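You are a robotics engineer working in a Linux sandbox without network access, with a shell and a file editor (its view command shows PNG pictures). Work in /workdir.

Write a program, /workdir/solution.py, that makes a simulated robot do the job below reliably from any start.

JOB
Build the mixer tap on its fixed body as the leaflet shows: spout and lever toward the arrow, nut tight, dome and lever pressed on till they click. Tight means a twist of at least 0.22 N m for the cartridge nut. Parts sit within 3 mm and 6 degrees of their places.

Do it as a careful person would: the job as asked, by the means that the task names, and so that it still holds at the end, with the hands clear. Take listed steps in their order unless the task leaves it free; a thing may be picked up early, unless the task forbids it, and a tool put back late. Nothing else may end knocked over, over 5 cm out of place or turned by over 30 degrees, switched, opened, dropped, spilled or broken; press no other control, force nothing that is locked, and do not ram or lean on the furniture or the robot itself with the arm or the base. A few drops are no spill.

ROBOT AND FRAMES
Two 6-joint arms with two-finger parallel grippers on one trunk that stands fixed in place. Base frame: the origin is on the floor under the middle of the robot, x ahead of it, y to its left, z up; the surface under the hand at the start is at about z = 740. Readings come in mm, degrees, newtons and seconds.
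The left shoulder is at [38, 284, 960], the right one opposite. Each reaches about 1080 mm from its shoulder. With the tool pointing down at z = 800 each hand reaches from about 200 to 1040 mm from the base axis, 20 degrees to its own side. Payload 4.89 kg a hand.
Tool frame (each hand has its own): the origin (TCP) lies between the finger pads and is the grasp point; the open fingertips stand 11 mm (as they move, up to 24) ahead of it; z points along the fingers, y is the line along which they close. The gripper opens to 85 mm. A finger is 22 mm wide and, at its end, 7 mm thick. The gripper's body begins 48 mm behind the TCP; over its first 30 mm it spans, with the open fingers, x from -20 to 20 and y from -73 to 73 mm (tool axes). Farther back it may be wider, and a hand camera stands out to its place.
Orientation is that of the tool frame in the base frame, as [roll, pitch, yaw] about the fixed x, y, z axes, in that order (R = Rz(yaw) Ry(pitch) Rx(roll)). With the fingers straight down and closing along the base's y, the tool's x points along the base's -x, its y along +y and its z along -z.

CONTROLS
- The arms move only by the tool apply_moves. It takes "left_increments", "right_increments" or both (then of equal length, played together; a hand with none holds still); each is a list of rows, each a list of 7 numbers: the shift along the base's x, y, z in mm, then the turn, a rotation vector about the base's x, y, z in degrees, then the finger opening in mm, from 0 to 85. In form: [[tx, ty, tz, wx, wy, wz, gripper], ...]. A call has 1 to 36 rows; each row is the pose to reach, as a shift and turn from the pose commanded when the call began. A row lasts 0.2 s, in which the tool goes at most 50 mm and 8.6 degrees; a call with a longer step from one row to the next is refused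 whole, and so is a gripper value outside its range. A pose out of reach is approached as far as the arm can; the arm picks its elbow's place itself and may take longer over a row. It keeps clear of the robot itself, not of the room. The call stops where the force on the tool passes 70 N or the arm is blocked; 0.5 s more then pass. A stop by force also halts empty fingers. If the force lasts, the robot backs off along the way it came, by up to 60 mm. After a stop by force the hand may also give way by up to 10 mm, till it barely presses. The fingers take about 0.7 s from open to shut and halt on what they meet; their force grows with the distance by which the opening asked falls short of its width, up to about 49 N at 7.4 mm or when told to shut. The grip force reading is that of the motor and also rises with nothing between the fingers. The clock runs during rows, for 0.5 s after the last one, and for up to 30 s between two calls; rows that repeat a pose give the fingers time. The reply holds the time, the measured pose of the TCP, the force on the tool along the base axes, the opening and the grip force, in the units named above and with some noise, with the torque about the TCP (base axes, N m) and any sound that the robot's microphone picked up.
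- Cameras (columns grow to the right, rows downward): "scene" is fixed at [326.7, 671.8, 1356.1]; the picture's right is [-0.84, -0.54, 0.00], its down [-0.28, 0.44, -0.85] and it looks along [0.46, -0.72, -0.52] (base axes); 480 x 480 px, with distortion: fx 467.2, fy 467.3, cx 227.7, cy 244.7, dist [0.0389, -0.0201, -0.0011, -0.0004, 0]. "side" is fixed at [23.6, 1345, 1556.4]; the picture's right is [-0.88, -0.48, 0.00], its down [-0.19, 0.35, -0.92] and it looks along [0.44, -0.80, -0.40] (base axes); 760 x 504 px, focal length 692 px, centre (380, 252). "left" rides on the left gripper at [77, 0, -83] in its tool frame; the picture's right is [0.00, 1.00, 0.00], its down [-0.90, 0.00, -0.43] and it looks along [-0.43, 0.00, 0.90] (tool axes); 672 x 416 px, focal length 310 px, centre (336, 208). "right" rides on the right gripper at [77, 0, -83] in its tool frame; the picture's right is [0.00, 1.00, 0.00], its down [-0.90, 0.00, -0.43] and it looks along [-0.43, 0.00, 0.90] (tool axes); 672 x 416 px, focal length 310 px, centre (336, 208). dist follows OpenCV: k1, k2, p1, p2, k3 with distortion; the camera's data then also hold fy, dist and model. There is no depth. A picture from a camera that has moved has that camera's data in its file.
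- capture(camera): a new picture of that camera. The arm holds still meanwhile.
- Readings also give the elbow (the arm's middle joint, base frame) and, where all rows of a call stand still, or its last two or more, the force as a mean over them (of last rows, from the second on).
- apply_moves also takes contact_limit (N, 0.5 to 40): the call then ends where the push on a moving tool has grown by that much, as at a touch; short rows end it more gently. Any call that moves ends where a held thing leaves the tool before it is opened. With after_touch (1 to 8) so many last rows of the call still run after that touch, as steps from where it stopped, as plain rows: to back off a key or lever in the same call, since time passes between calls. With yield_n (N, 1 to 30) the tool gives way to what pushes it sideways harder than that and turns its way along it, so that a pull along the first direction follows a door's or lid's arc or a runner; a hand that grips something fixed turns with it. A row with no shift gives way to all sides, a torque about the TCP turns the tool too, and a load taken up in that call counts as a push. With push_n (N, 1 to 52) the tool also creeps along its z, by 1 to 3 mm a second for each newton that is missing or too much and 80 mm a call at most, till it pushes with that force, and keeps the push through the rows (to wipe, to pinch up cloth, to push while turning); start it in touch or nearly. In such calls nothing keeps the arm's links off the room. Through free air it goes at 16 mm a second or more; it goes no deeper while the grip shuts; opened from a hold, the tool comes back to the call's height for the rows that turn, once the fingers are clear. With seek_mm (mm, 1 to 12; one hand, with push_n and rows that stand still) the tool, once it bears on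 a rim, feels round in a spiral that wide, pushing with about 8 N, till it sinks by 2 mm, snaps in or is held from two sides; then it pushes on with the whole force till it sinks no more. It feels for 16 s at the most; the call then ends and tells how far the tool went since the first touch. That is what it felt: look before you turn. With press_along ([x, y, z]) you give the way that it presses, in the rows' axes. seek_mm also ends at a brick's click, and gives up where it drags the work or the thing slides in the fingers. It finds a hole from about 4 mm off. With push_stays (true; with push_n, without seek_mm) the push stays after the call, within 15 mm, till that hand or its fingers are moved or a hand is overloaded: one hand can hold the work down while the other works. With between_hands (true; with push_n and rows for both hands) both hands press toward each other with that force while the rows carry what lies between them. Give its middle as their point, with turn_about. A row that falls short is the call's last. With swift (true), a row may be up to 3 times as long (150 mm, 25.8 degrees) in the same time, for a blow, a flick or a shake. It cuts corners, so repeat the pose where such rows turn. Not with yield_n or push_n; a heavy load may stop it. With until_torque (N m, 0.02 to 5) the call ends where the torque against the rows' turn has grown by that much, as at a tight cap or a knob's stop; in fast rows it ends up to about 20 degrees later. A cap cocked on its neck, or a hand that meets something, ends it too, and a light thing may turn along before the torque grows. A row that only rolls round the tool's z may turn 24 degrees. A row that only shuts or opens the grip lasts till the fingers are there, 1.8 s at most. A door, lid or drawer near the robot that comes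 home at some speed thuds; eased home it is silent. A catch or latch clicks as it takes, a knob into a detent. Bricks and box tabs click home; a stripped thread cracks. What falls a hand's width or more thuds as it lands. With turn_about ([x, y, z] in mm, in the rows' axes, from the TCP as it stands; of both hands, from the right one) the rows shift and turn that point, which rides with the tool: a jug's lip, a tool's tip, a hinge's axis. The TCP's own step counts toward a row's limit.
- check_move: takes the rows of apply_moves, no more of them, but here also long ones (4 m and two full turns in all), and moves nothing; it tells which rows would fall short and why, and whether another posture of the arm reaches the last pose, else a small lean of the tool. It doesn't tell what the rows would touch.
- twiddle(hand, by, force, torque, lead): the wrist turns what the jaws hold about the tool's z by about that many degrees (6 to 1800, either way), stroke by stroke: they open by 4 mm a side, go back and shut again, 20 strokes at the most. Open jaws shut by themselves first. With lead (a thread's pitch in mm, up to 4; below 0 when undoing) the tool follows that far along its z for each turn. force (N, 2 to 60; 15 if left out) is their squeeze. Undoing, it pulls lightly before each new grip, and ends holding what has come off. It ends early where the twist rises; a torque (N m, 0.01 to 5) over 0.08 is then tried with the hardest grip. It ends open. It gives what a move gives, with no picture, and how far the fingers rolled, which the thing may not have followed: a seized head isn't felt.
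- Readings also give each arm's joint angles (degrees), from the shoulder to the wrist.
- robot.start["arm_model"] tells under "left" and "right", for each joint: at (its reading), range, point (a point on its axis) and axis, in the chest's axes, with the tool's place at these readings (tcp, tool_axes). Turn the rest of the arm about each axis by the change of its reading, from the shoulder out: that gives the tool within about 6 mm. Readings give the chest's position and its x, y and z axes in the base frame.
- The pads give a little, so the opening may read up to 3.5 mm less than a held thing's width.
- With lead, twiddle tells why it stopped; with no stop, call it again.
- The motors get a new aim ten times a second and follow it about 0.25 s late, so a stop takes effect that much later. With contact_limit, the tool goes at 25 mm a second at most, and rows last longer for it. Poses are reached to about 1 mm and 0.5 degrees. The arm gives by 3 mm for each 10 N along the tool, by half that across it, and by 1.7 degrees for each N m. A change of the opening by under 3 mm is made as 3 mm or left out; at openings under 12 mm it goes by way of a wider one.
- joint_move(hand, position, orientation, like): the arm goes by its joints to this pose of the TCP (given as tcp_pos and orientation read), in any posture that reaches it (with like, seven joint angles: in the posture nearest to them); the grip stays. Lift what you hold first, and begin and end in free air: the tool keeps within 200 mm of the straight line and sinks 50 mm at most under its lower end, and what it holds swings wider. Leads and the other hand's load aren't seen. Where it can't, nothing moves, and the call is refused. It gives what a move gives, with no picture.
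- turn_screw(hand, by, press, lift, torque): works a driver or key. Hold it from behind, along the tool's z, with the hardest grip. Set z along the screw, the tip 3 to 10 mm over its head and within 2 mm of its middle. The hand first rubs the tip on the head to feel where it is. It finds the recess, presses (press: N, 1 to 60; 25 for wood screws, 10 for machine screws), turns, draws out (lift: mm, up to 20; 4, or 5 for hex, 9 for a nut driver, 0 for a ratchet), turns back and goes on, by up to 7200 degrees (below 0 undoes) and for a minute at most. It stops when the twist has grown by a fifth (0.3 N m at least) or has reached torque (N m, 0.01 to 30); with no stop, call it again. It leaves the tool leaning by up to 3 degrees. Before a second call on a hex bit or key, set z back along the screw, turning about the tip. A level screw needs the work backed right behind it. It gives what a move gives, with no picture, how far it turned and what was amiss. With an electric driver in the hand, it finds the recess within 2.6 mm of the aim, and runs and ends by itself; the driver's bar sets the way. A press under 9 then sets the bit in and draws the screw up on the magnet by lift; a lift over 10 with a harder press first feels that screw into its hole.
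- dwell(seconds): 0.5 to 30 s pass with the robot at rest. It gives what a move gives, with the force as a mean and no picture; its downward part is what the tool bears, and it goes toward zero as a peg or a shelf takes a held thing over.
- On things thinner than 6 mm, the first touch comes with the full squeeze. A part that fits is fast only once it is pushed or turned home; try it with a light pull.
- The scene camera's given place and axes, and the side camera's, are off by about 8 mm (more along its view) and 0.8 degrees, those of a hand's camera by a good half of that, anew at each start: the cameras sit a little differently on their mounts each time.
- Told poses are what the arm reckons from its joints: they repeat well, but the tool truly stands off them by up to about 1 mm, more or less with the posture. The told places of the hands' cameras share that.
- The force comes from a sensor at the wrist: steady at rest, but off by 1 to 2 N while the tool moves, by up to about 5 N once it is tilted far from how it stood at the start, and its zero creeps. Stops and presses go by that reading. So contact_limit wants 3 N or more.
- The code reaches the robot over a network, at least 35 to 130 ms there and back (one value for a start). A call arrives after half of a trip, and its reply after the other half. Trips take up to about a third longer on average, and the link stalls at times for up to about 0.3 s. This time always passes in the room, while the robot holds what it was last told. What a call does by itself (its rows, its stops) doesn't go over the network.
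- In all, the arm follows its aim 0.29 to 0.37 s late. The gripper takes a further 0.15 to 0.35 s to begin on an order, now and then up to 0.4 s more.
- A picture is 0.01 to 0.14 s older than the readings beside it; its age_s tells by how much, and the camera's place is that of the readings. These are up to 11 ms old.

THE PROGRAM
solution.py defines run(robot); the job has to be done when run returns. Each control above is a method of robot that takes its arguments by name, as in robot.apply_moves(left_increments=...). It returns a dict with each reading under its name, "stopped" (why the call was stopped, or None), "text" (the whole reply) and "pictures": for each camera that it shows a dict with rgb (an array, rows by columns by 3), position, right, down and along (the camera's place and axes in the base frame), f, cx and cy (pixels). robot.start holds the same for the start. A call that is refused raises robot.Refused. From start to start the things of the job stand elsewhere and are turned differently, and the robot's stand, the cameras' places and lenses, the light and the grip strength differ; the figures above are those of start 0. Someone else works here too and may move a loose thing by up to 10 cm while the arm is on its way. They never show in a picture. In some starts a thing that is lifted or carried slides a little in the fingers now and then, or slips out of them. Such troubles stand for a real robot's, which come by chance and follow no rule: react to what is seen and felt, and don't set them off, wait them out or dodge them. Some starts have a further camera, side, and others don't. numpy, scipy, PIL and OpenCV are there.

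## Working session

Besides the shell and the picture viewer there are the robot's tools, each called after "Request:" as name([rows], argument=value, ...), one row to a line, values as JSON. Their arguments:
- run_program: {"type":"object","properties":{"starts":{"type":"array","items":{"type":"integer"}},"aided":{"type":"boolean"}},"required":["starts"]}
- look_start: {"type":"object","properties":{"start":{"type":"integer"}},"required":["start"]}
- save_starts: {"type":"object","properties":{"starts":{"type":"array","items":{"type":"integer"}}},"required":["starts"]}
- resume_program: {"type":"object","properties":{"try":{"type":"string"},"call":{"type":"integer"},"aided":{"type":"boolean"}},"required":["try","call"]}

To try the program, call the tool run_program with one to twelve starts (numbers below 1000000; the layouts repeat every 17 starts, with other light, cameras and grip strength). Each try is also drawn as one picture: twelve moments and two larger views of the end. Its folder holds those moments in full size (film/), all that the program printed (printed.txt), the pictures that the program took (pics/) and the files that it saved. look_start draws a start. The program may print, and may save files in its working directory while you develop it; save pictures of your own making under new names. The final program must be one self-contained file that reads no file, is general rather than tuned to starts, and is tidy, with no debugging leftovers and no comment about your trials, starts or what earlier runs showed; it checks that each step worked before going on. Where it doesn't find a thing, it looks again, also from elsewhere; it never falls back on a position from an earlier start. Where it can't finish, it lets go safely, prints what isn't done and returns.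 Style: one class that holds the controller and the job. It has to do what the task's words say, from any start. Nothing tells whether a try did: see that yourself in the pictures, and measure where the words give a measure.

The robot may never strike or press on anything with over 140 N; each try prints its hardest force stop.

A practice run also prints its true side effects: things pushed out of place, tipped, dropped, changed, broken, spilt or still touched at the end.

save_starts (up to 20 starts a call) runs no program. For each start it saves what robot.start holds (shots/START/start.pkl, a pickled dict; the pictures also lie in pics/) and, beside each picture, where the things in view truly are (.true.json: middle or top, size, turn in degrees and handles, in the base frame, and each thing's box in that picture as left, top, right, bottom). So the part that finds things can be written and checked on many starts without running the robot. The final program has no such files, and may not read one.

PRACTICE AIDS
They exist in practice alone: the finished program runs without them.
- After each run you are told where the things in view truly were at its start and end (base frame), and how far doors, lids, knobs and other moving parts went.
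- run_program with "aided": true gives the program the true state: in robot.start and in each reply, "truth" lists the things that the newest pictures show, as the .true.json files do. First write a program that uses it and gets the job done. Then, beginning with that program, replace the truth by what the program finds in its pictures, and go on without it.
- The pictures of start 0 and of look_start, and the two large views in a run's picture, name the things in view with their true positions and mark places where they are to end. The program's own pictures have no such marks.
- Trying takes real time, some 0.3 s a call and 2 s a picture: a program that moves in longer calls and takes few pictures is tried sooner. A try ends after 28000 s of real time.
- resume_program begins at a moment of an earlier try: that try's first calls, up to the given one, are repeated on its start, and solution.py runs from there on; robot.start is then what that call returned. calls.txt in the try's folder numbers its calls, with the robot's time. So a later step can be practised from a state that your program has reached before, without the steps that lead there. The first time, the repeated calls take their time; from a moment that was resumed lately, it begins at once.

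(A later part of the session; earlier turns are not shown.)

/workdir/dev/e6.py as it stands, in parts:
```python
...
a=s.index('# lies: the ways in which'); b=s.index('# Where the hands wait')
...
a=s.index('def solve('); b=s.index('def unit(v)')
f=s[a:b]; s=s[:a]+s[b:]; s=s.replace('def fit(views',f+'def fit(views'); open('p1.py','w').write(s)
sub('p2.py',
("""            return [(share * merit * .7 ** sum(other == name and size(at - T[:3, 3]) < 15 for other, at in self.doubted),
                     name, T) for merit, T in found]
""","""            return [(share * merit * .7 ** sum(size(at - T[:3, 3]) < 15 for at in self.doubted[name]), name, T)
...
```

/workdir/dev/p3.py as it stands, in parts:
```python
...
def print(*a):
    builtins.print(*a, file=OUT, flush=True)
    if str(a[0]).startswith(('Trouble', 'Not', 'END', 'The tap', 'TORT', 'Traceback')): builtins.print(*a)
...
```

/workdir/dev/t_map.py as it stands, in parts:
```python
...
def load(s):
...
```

View /tmp/a.png

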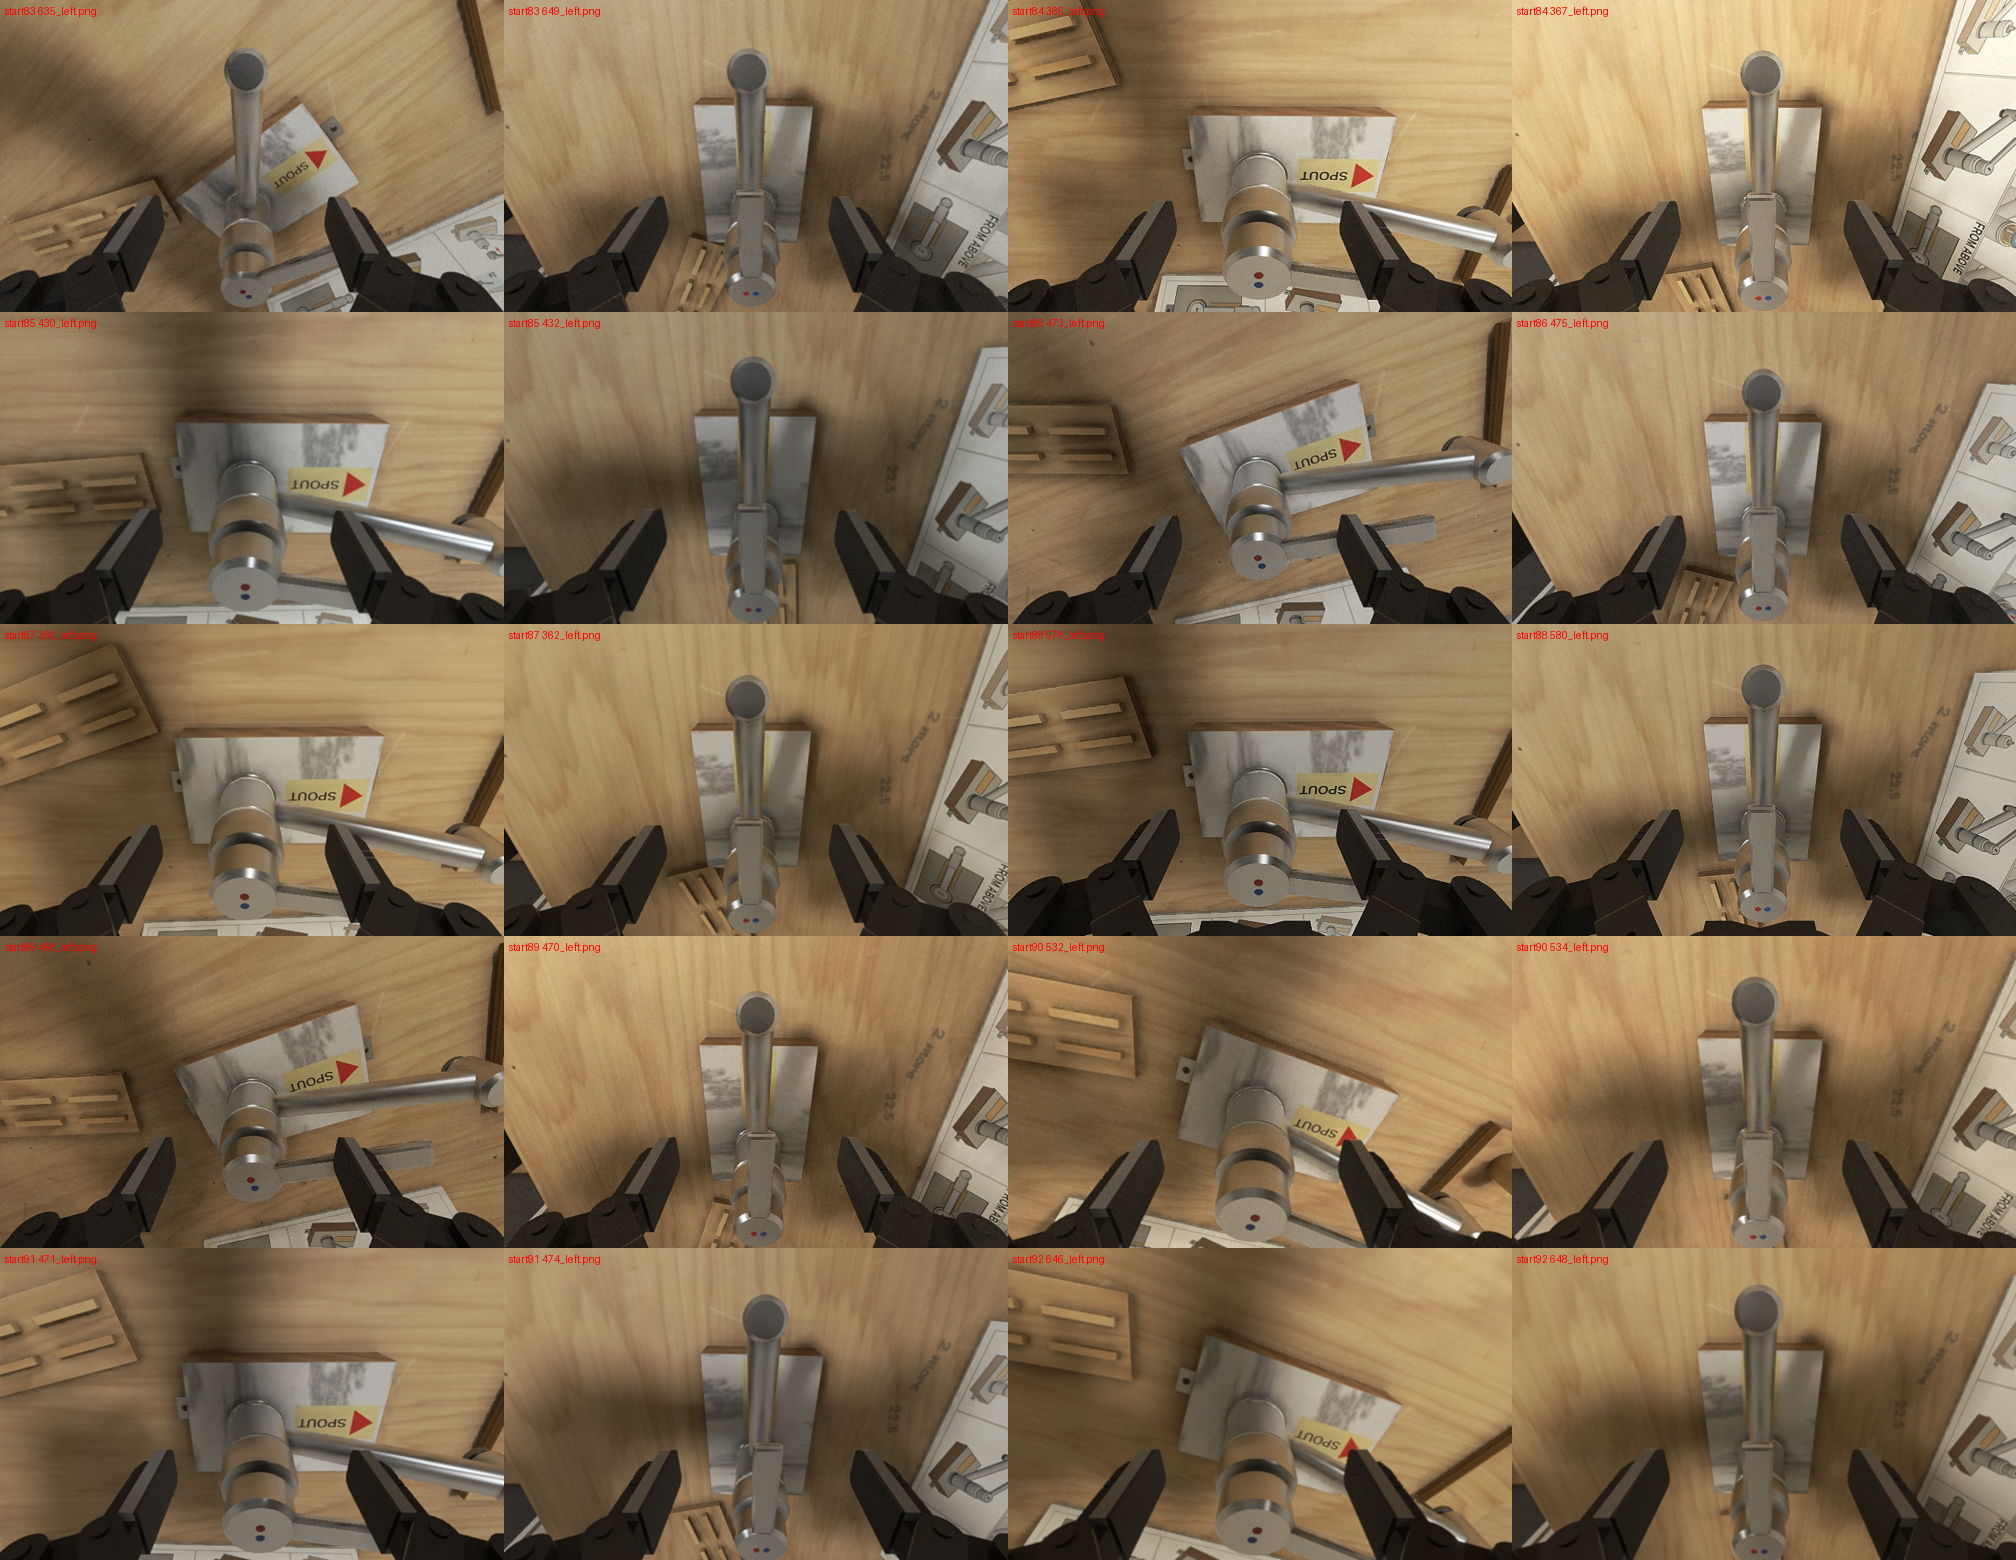

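View /workdir/runs/035_start92/film.png

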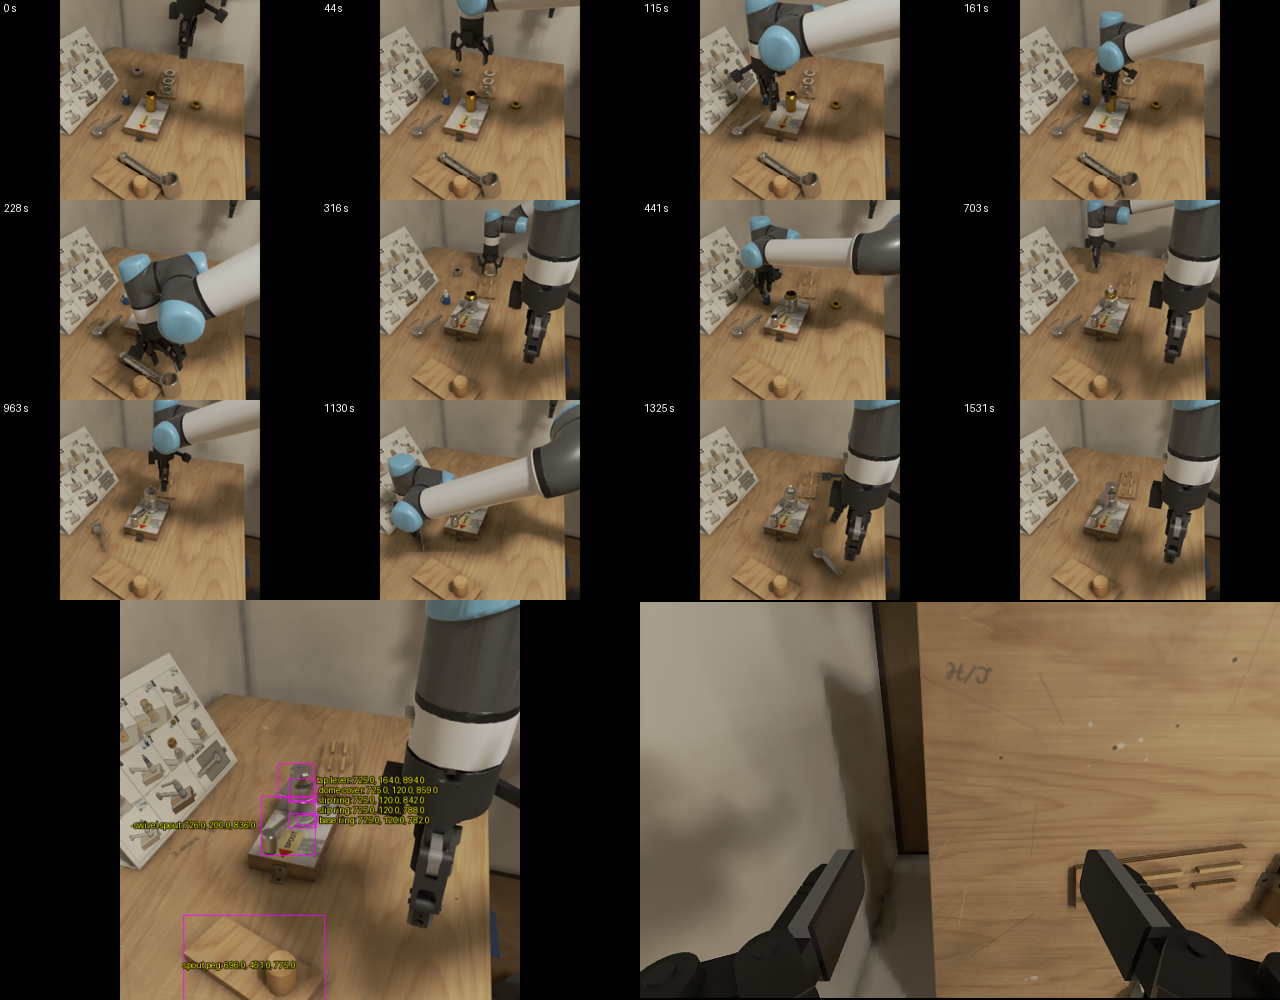

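```bash
cd /workdir; python - <<'E'
from PIL import Image, ImageDraw
import glob,os,re,json
rows=[]
for d,k in (('runs/034_start83',2),('runs/034_start86',2),('runs/035_start88',2),('runs/035_start89',1)):
    fs=[f for f in sorted(glob.glob(d+'/pics/*.png')) if not os.path.basename(f).startswith('000')]
    s=''.join(f.split('_')[-1][0] for f in fs); firsts=[m.start() for m in re.finditer('r{6}l{11}',s)]
    i=firsts[k]; rows.append(fs[i-3:i]+[fs[i+7]])
    calls=[l.split() for l in open(d+'/calls.txt')]; caps=[n for n,c in enumerate(calls) if c[-1]=='capture']
    print(d,[(c[0],c[1],c[-1][0]) for c in calls[caps[i-2]:caps[i]+1]]); print([json.load(open(f[:-3]+'json'))['position'] for f in rows[-1]])
W=Image.new('RGB',(504*4,312*4))
for k,r in enumerate(rows):
    for j,f in enumerate(r):
        im=Image.open(f).convert('RGB').resize((504,312)); ImageDraw.Draw(im).text((5,5),f[9:16]+' '+os.path.basename(f),fill='red'); W.paste(im,(j*504,k*312))
W.save('/tmp/a.png')
E
grep -h "left the fingers" runs/0[12]*/printed.txt runs/03[0-3]*/printed.txt | sort | uniq -c
```

```text
runs/034_start83 [('278', '622.0', 'c'), ('279', '624.2', 'a'), ('280', '626.5', 'a'), ('281', '626.6', 'c'), ('282', '627.8', 'a'), ('283', '629.6', 'a'), ('284', '631.3', 'a'), ('285', '632.7', 'a'), ('286', '636.8', 'a'), ('287', '640.5', 'a'), ('288', '640.6', 'c')]
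[[523.7, 201.0, 934.1], [600.6, 123.3, 933.2], [600.9, 122.5, 900.8], [486.9, 115.6, 1103.3]]
runs/034_start86 [('213', '472.8', 'c'), ('214', '475.1', 'a'), ('215', '477.4', 'a'), ('216', '477.4', 'c'), ('217', '479.4', 'a'), ('218', '481.3', 'a'), ('219', '482.5', 'a'), ('220', '487.2', 'a'), ('221', '488.5', 'a'), ('222', '492.2', 'a'), ('223', '492.3', 'c')]
[[616.4, 84.1, 933.0], [670.2, -9.7, 934.3], [666.1, -9.2, 901.1], [486.2, 116.0, 1102.6]]
runs/035_start88 [('217', '491.0', 'c'), ('218', '493.3', 'a'), ('219', '495.5', 'a'), ('220', '497.1', 'a'), ('221', '497.2', 'c'), ('222', '503.4', 'a'), ('223', '505.0', 'a'), ('224', '506.6', 'a'), ('225', '508.8', 'a'), ('226', '510.2', 'a'), ('227', '513.4', 'a'), ('228', '513.4', 'c')]
[[754.4, -339.0, 929.5], [756.6, -341.5, 859.5], [757.1, -341.3, 911.5], [487.2, 115.3, 1103.5]]
runs/035_start89 [('179', '385.2', 'c'), ('180', '390.9', 'a'), ('181', '393.0', 'a'), ('182', '395.4', 'a'), ('183', '395.5', 'c'), ('184', '396.8', 'a'), ('185', '398.6', 'a'), ('186', '400.5', 'a'), ('187', '401.8', 'a'), ('188', '406.5', 'a'), ('189', '410.6', 'a'), ('190', '410.7', 'c')]
[[516.2, 36.7, 933.1], [622.4, 56.7, 933.6], [496.4, 142.3, 901.4], [464.2, 156.8, 1103.0]]
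      5 Trouble with the cartridge: the cartridge left the fingers.
      2 Trouble with the dome: the dome left the fingers.
      1 Trouble with the lever: the lever left the fingers.
      1 Trouble with the lower slip ring: the lower slip ring left the fingers.
      6 Trouble with the nut: the nut left the fingers.
      1 Trouble with the spout: the spout left the fingers.
      1 Trouble with the upper slip ring: the upper slip ring left the fingers.
      2 Trying again: the dome left the fingers.
      1 Trying again: the nut left the fingers.
      2 Trying again: the spout left the fingers.
      1 Trying again: the upper slip ring left the fingers.
```

View /tmp/a.png

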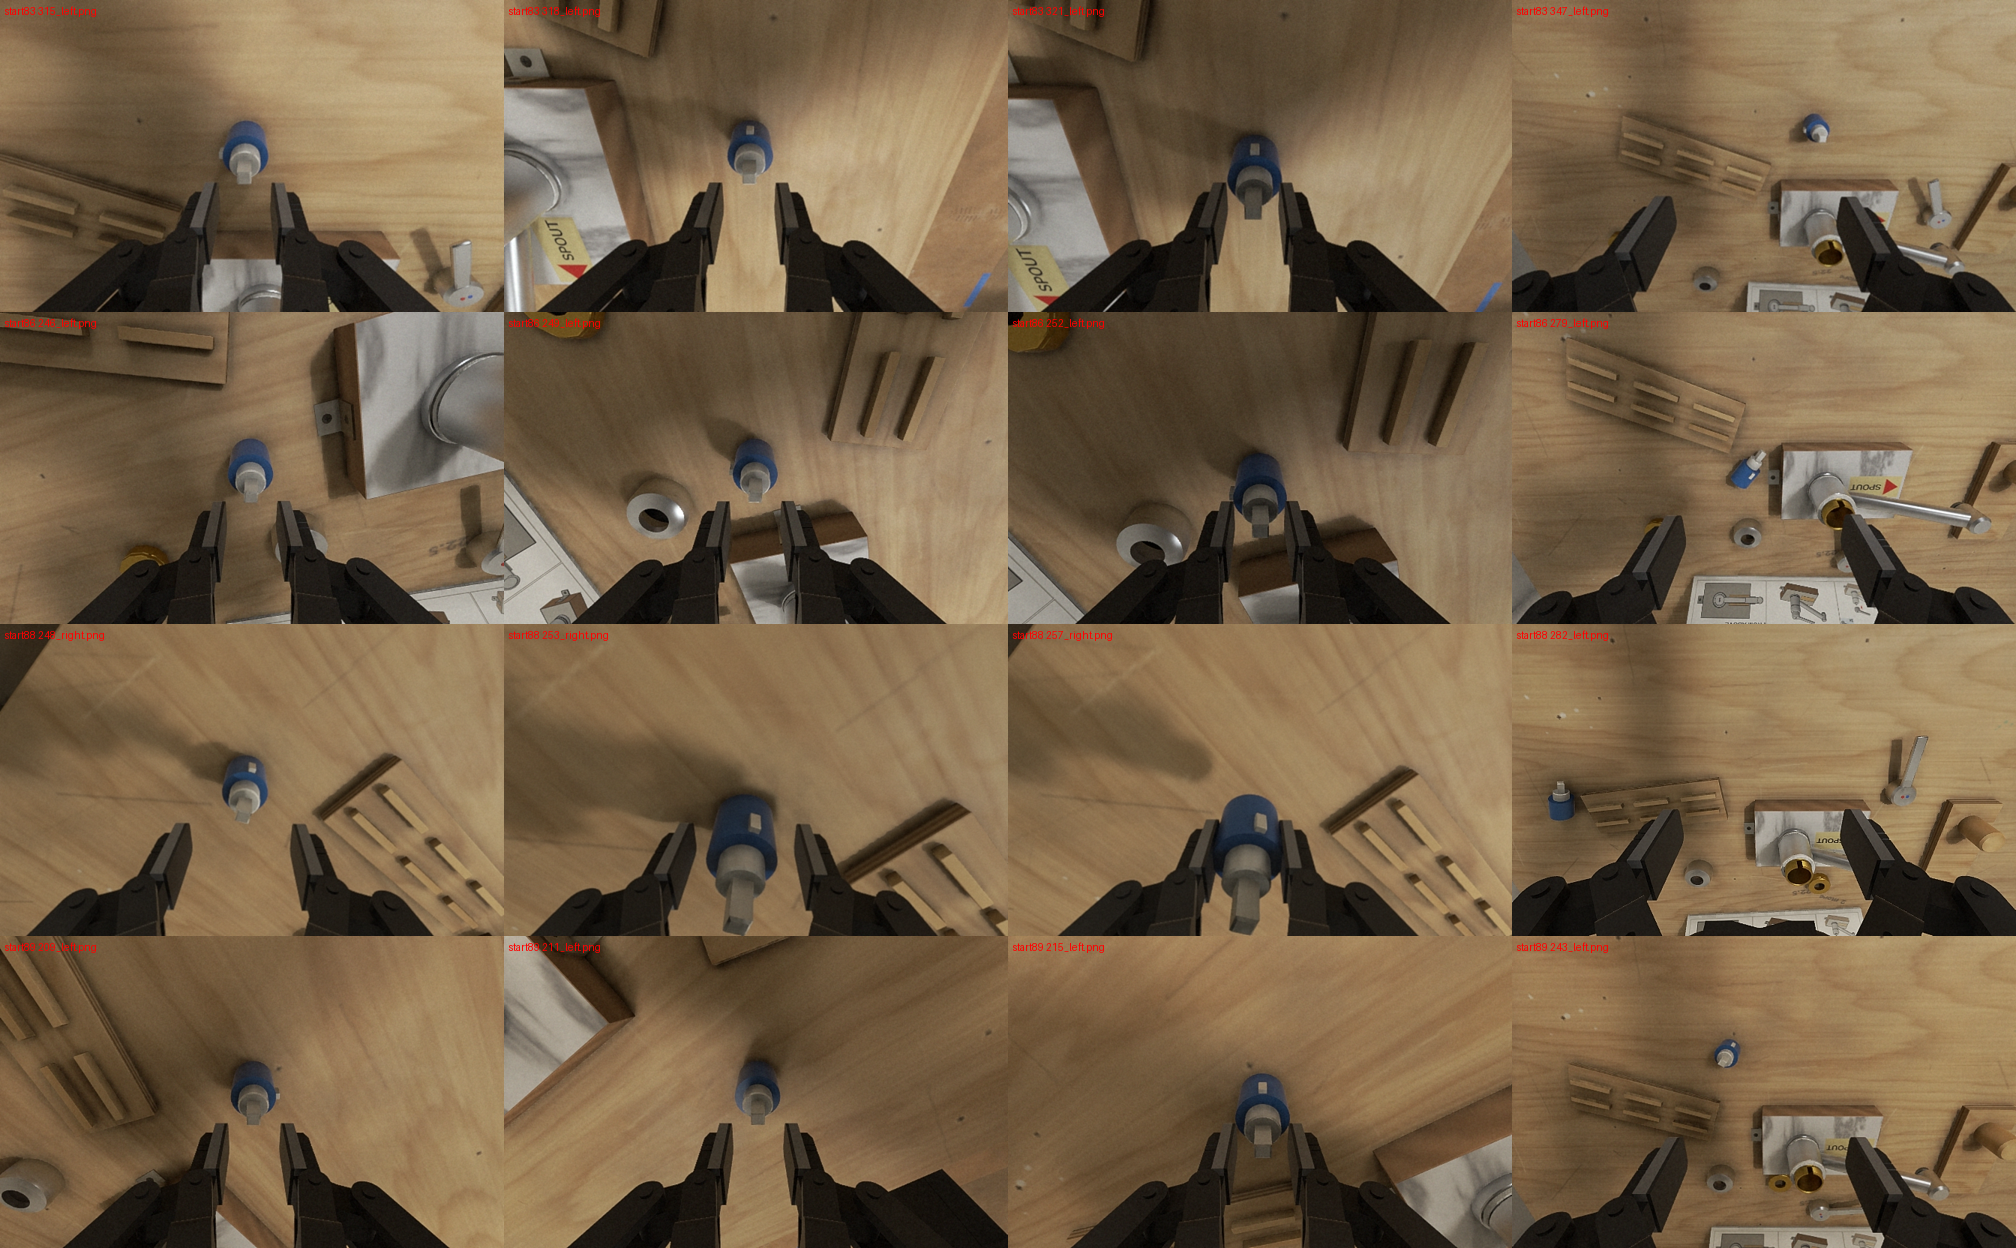

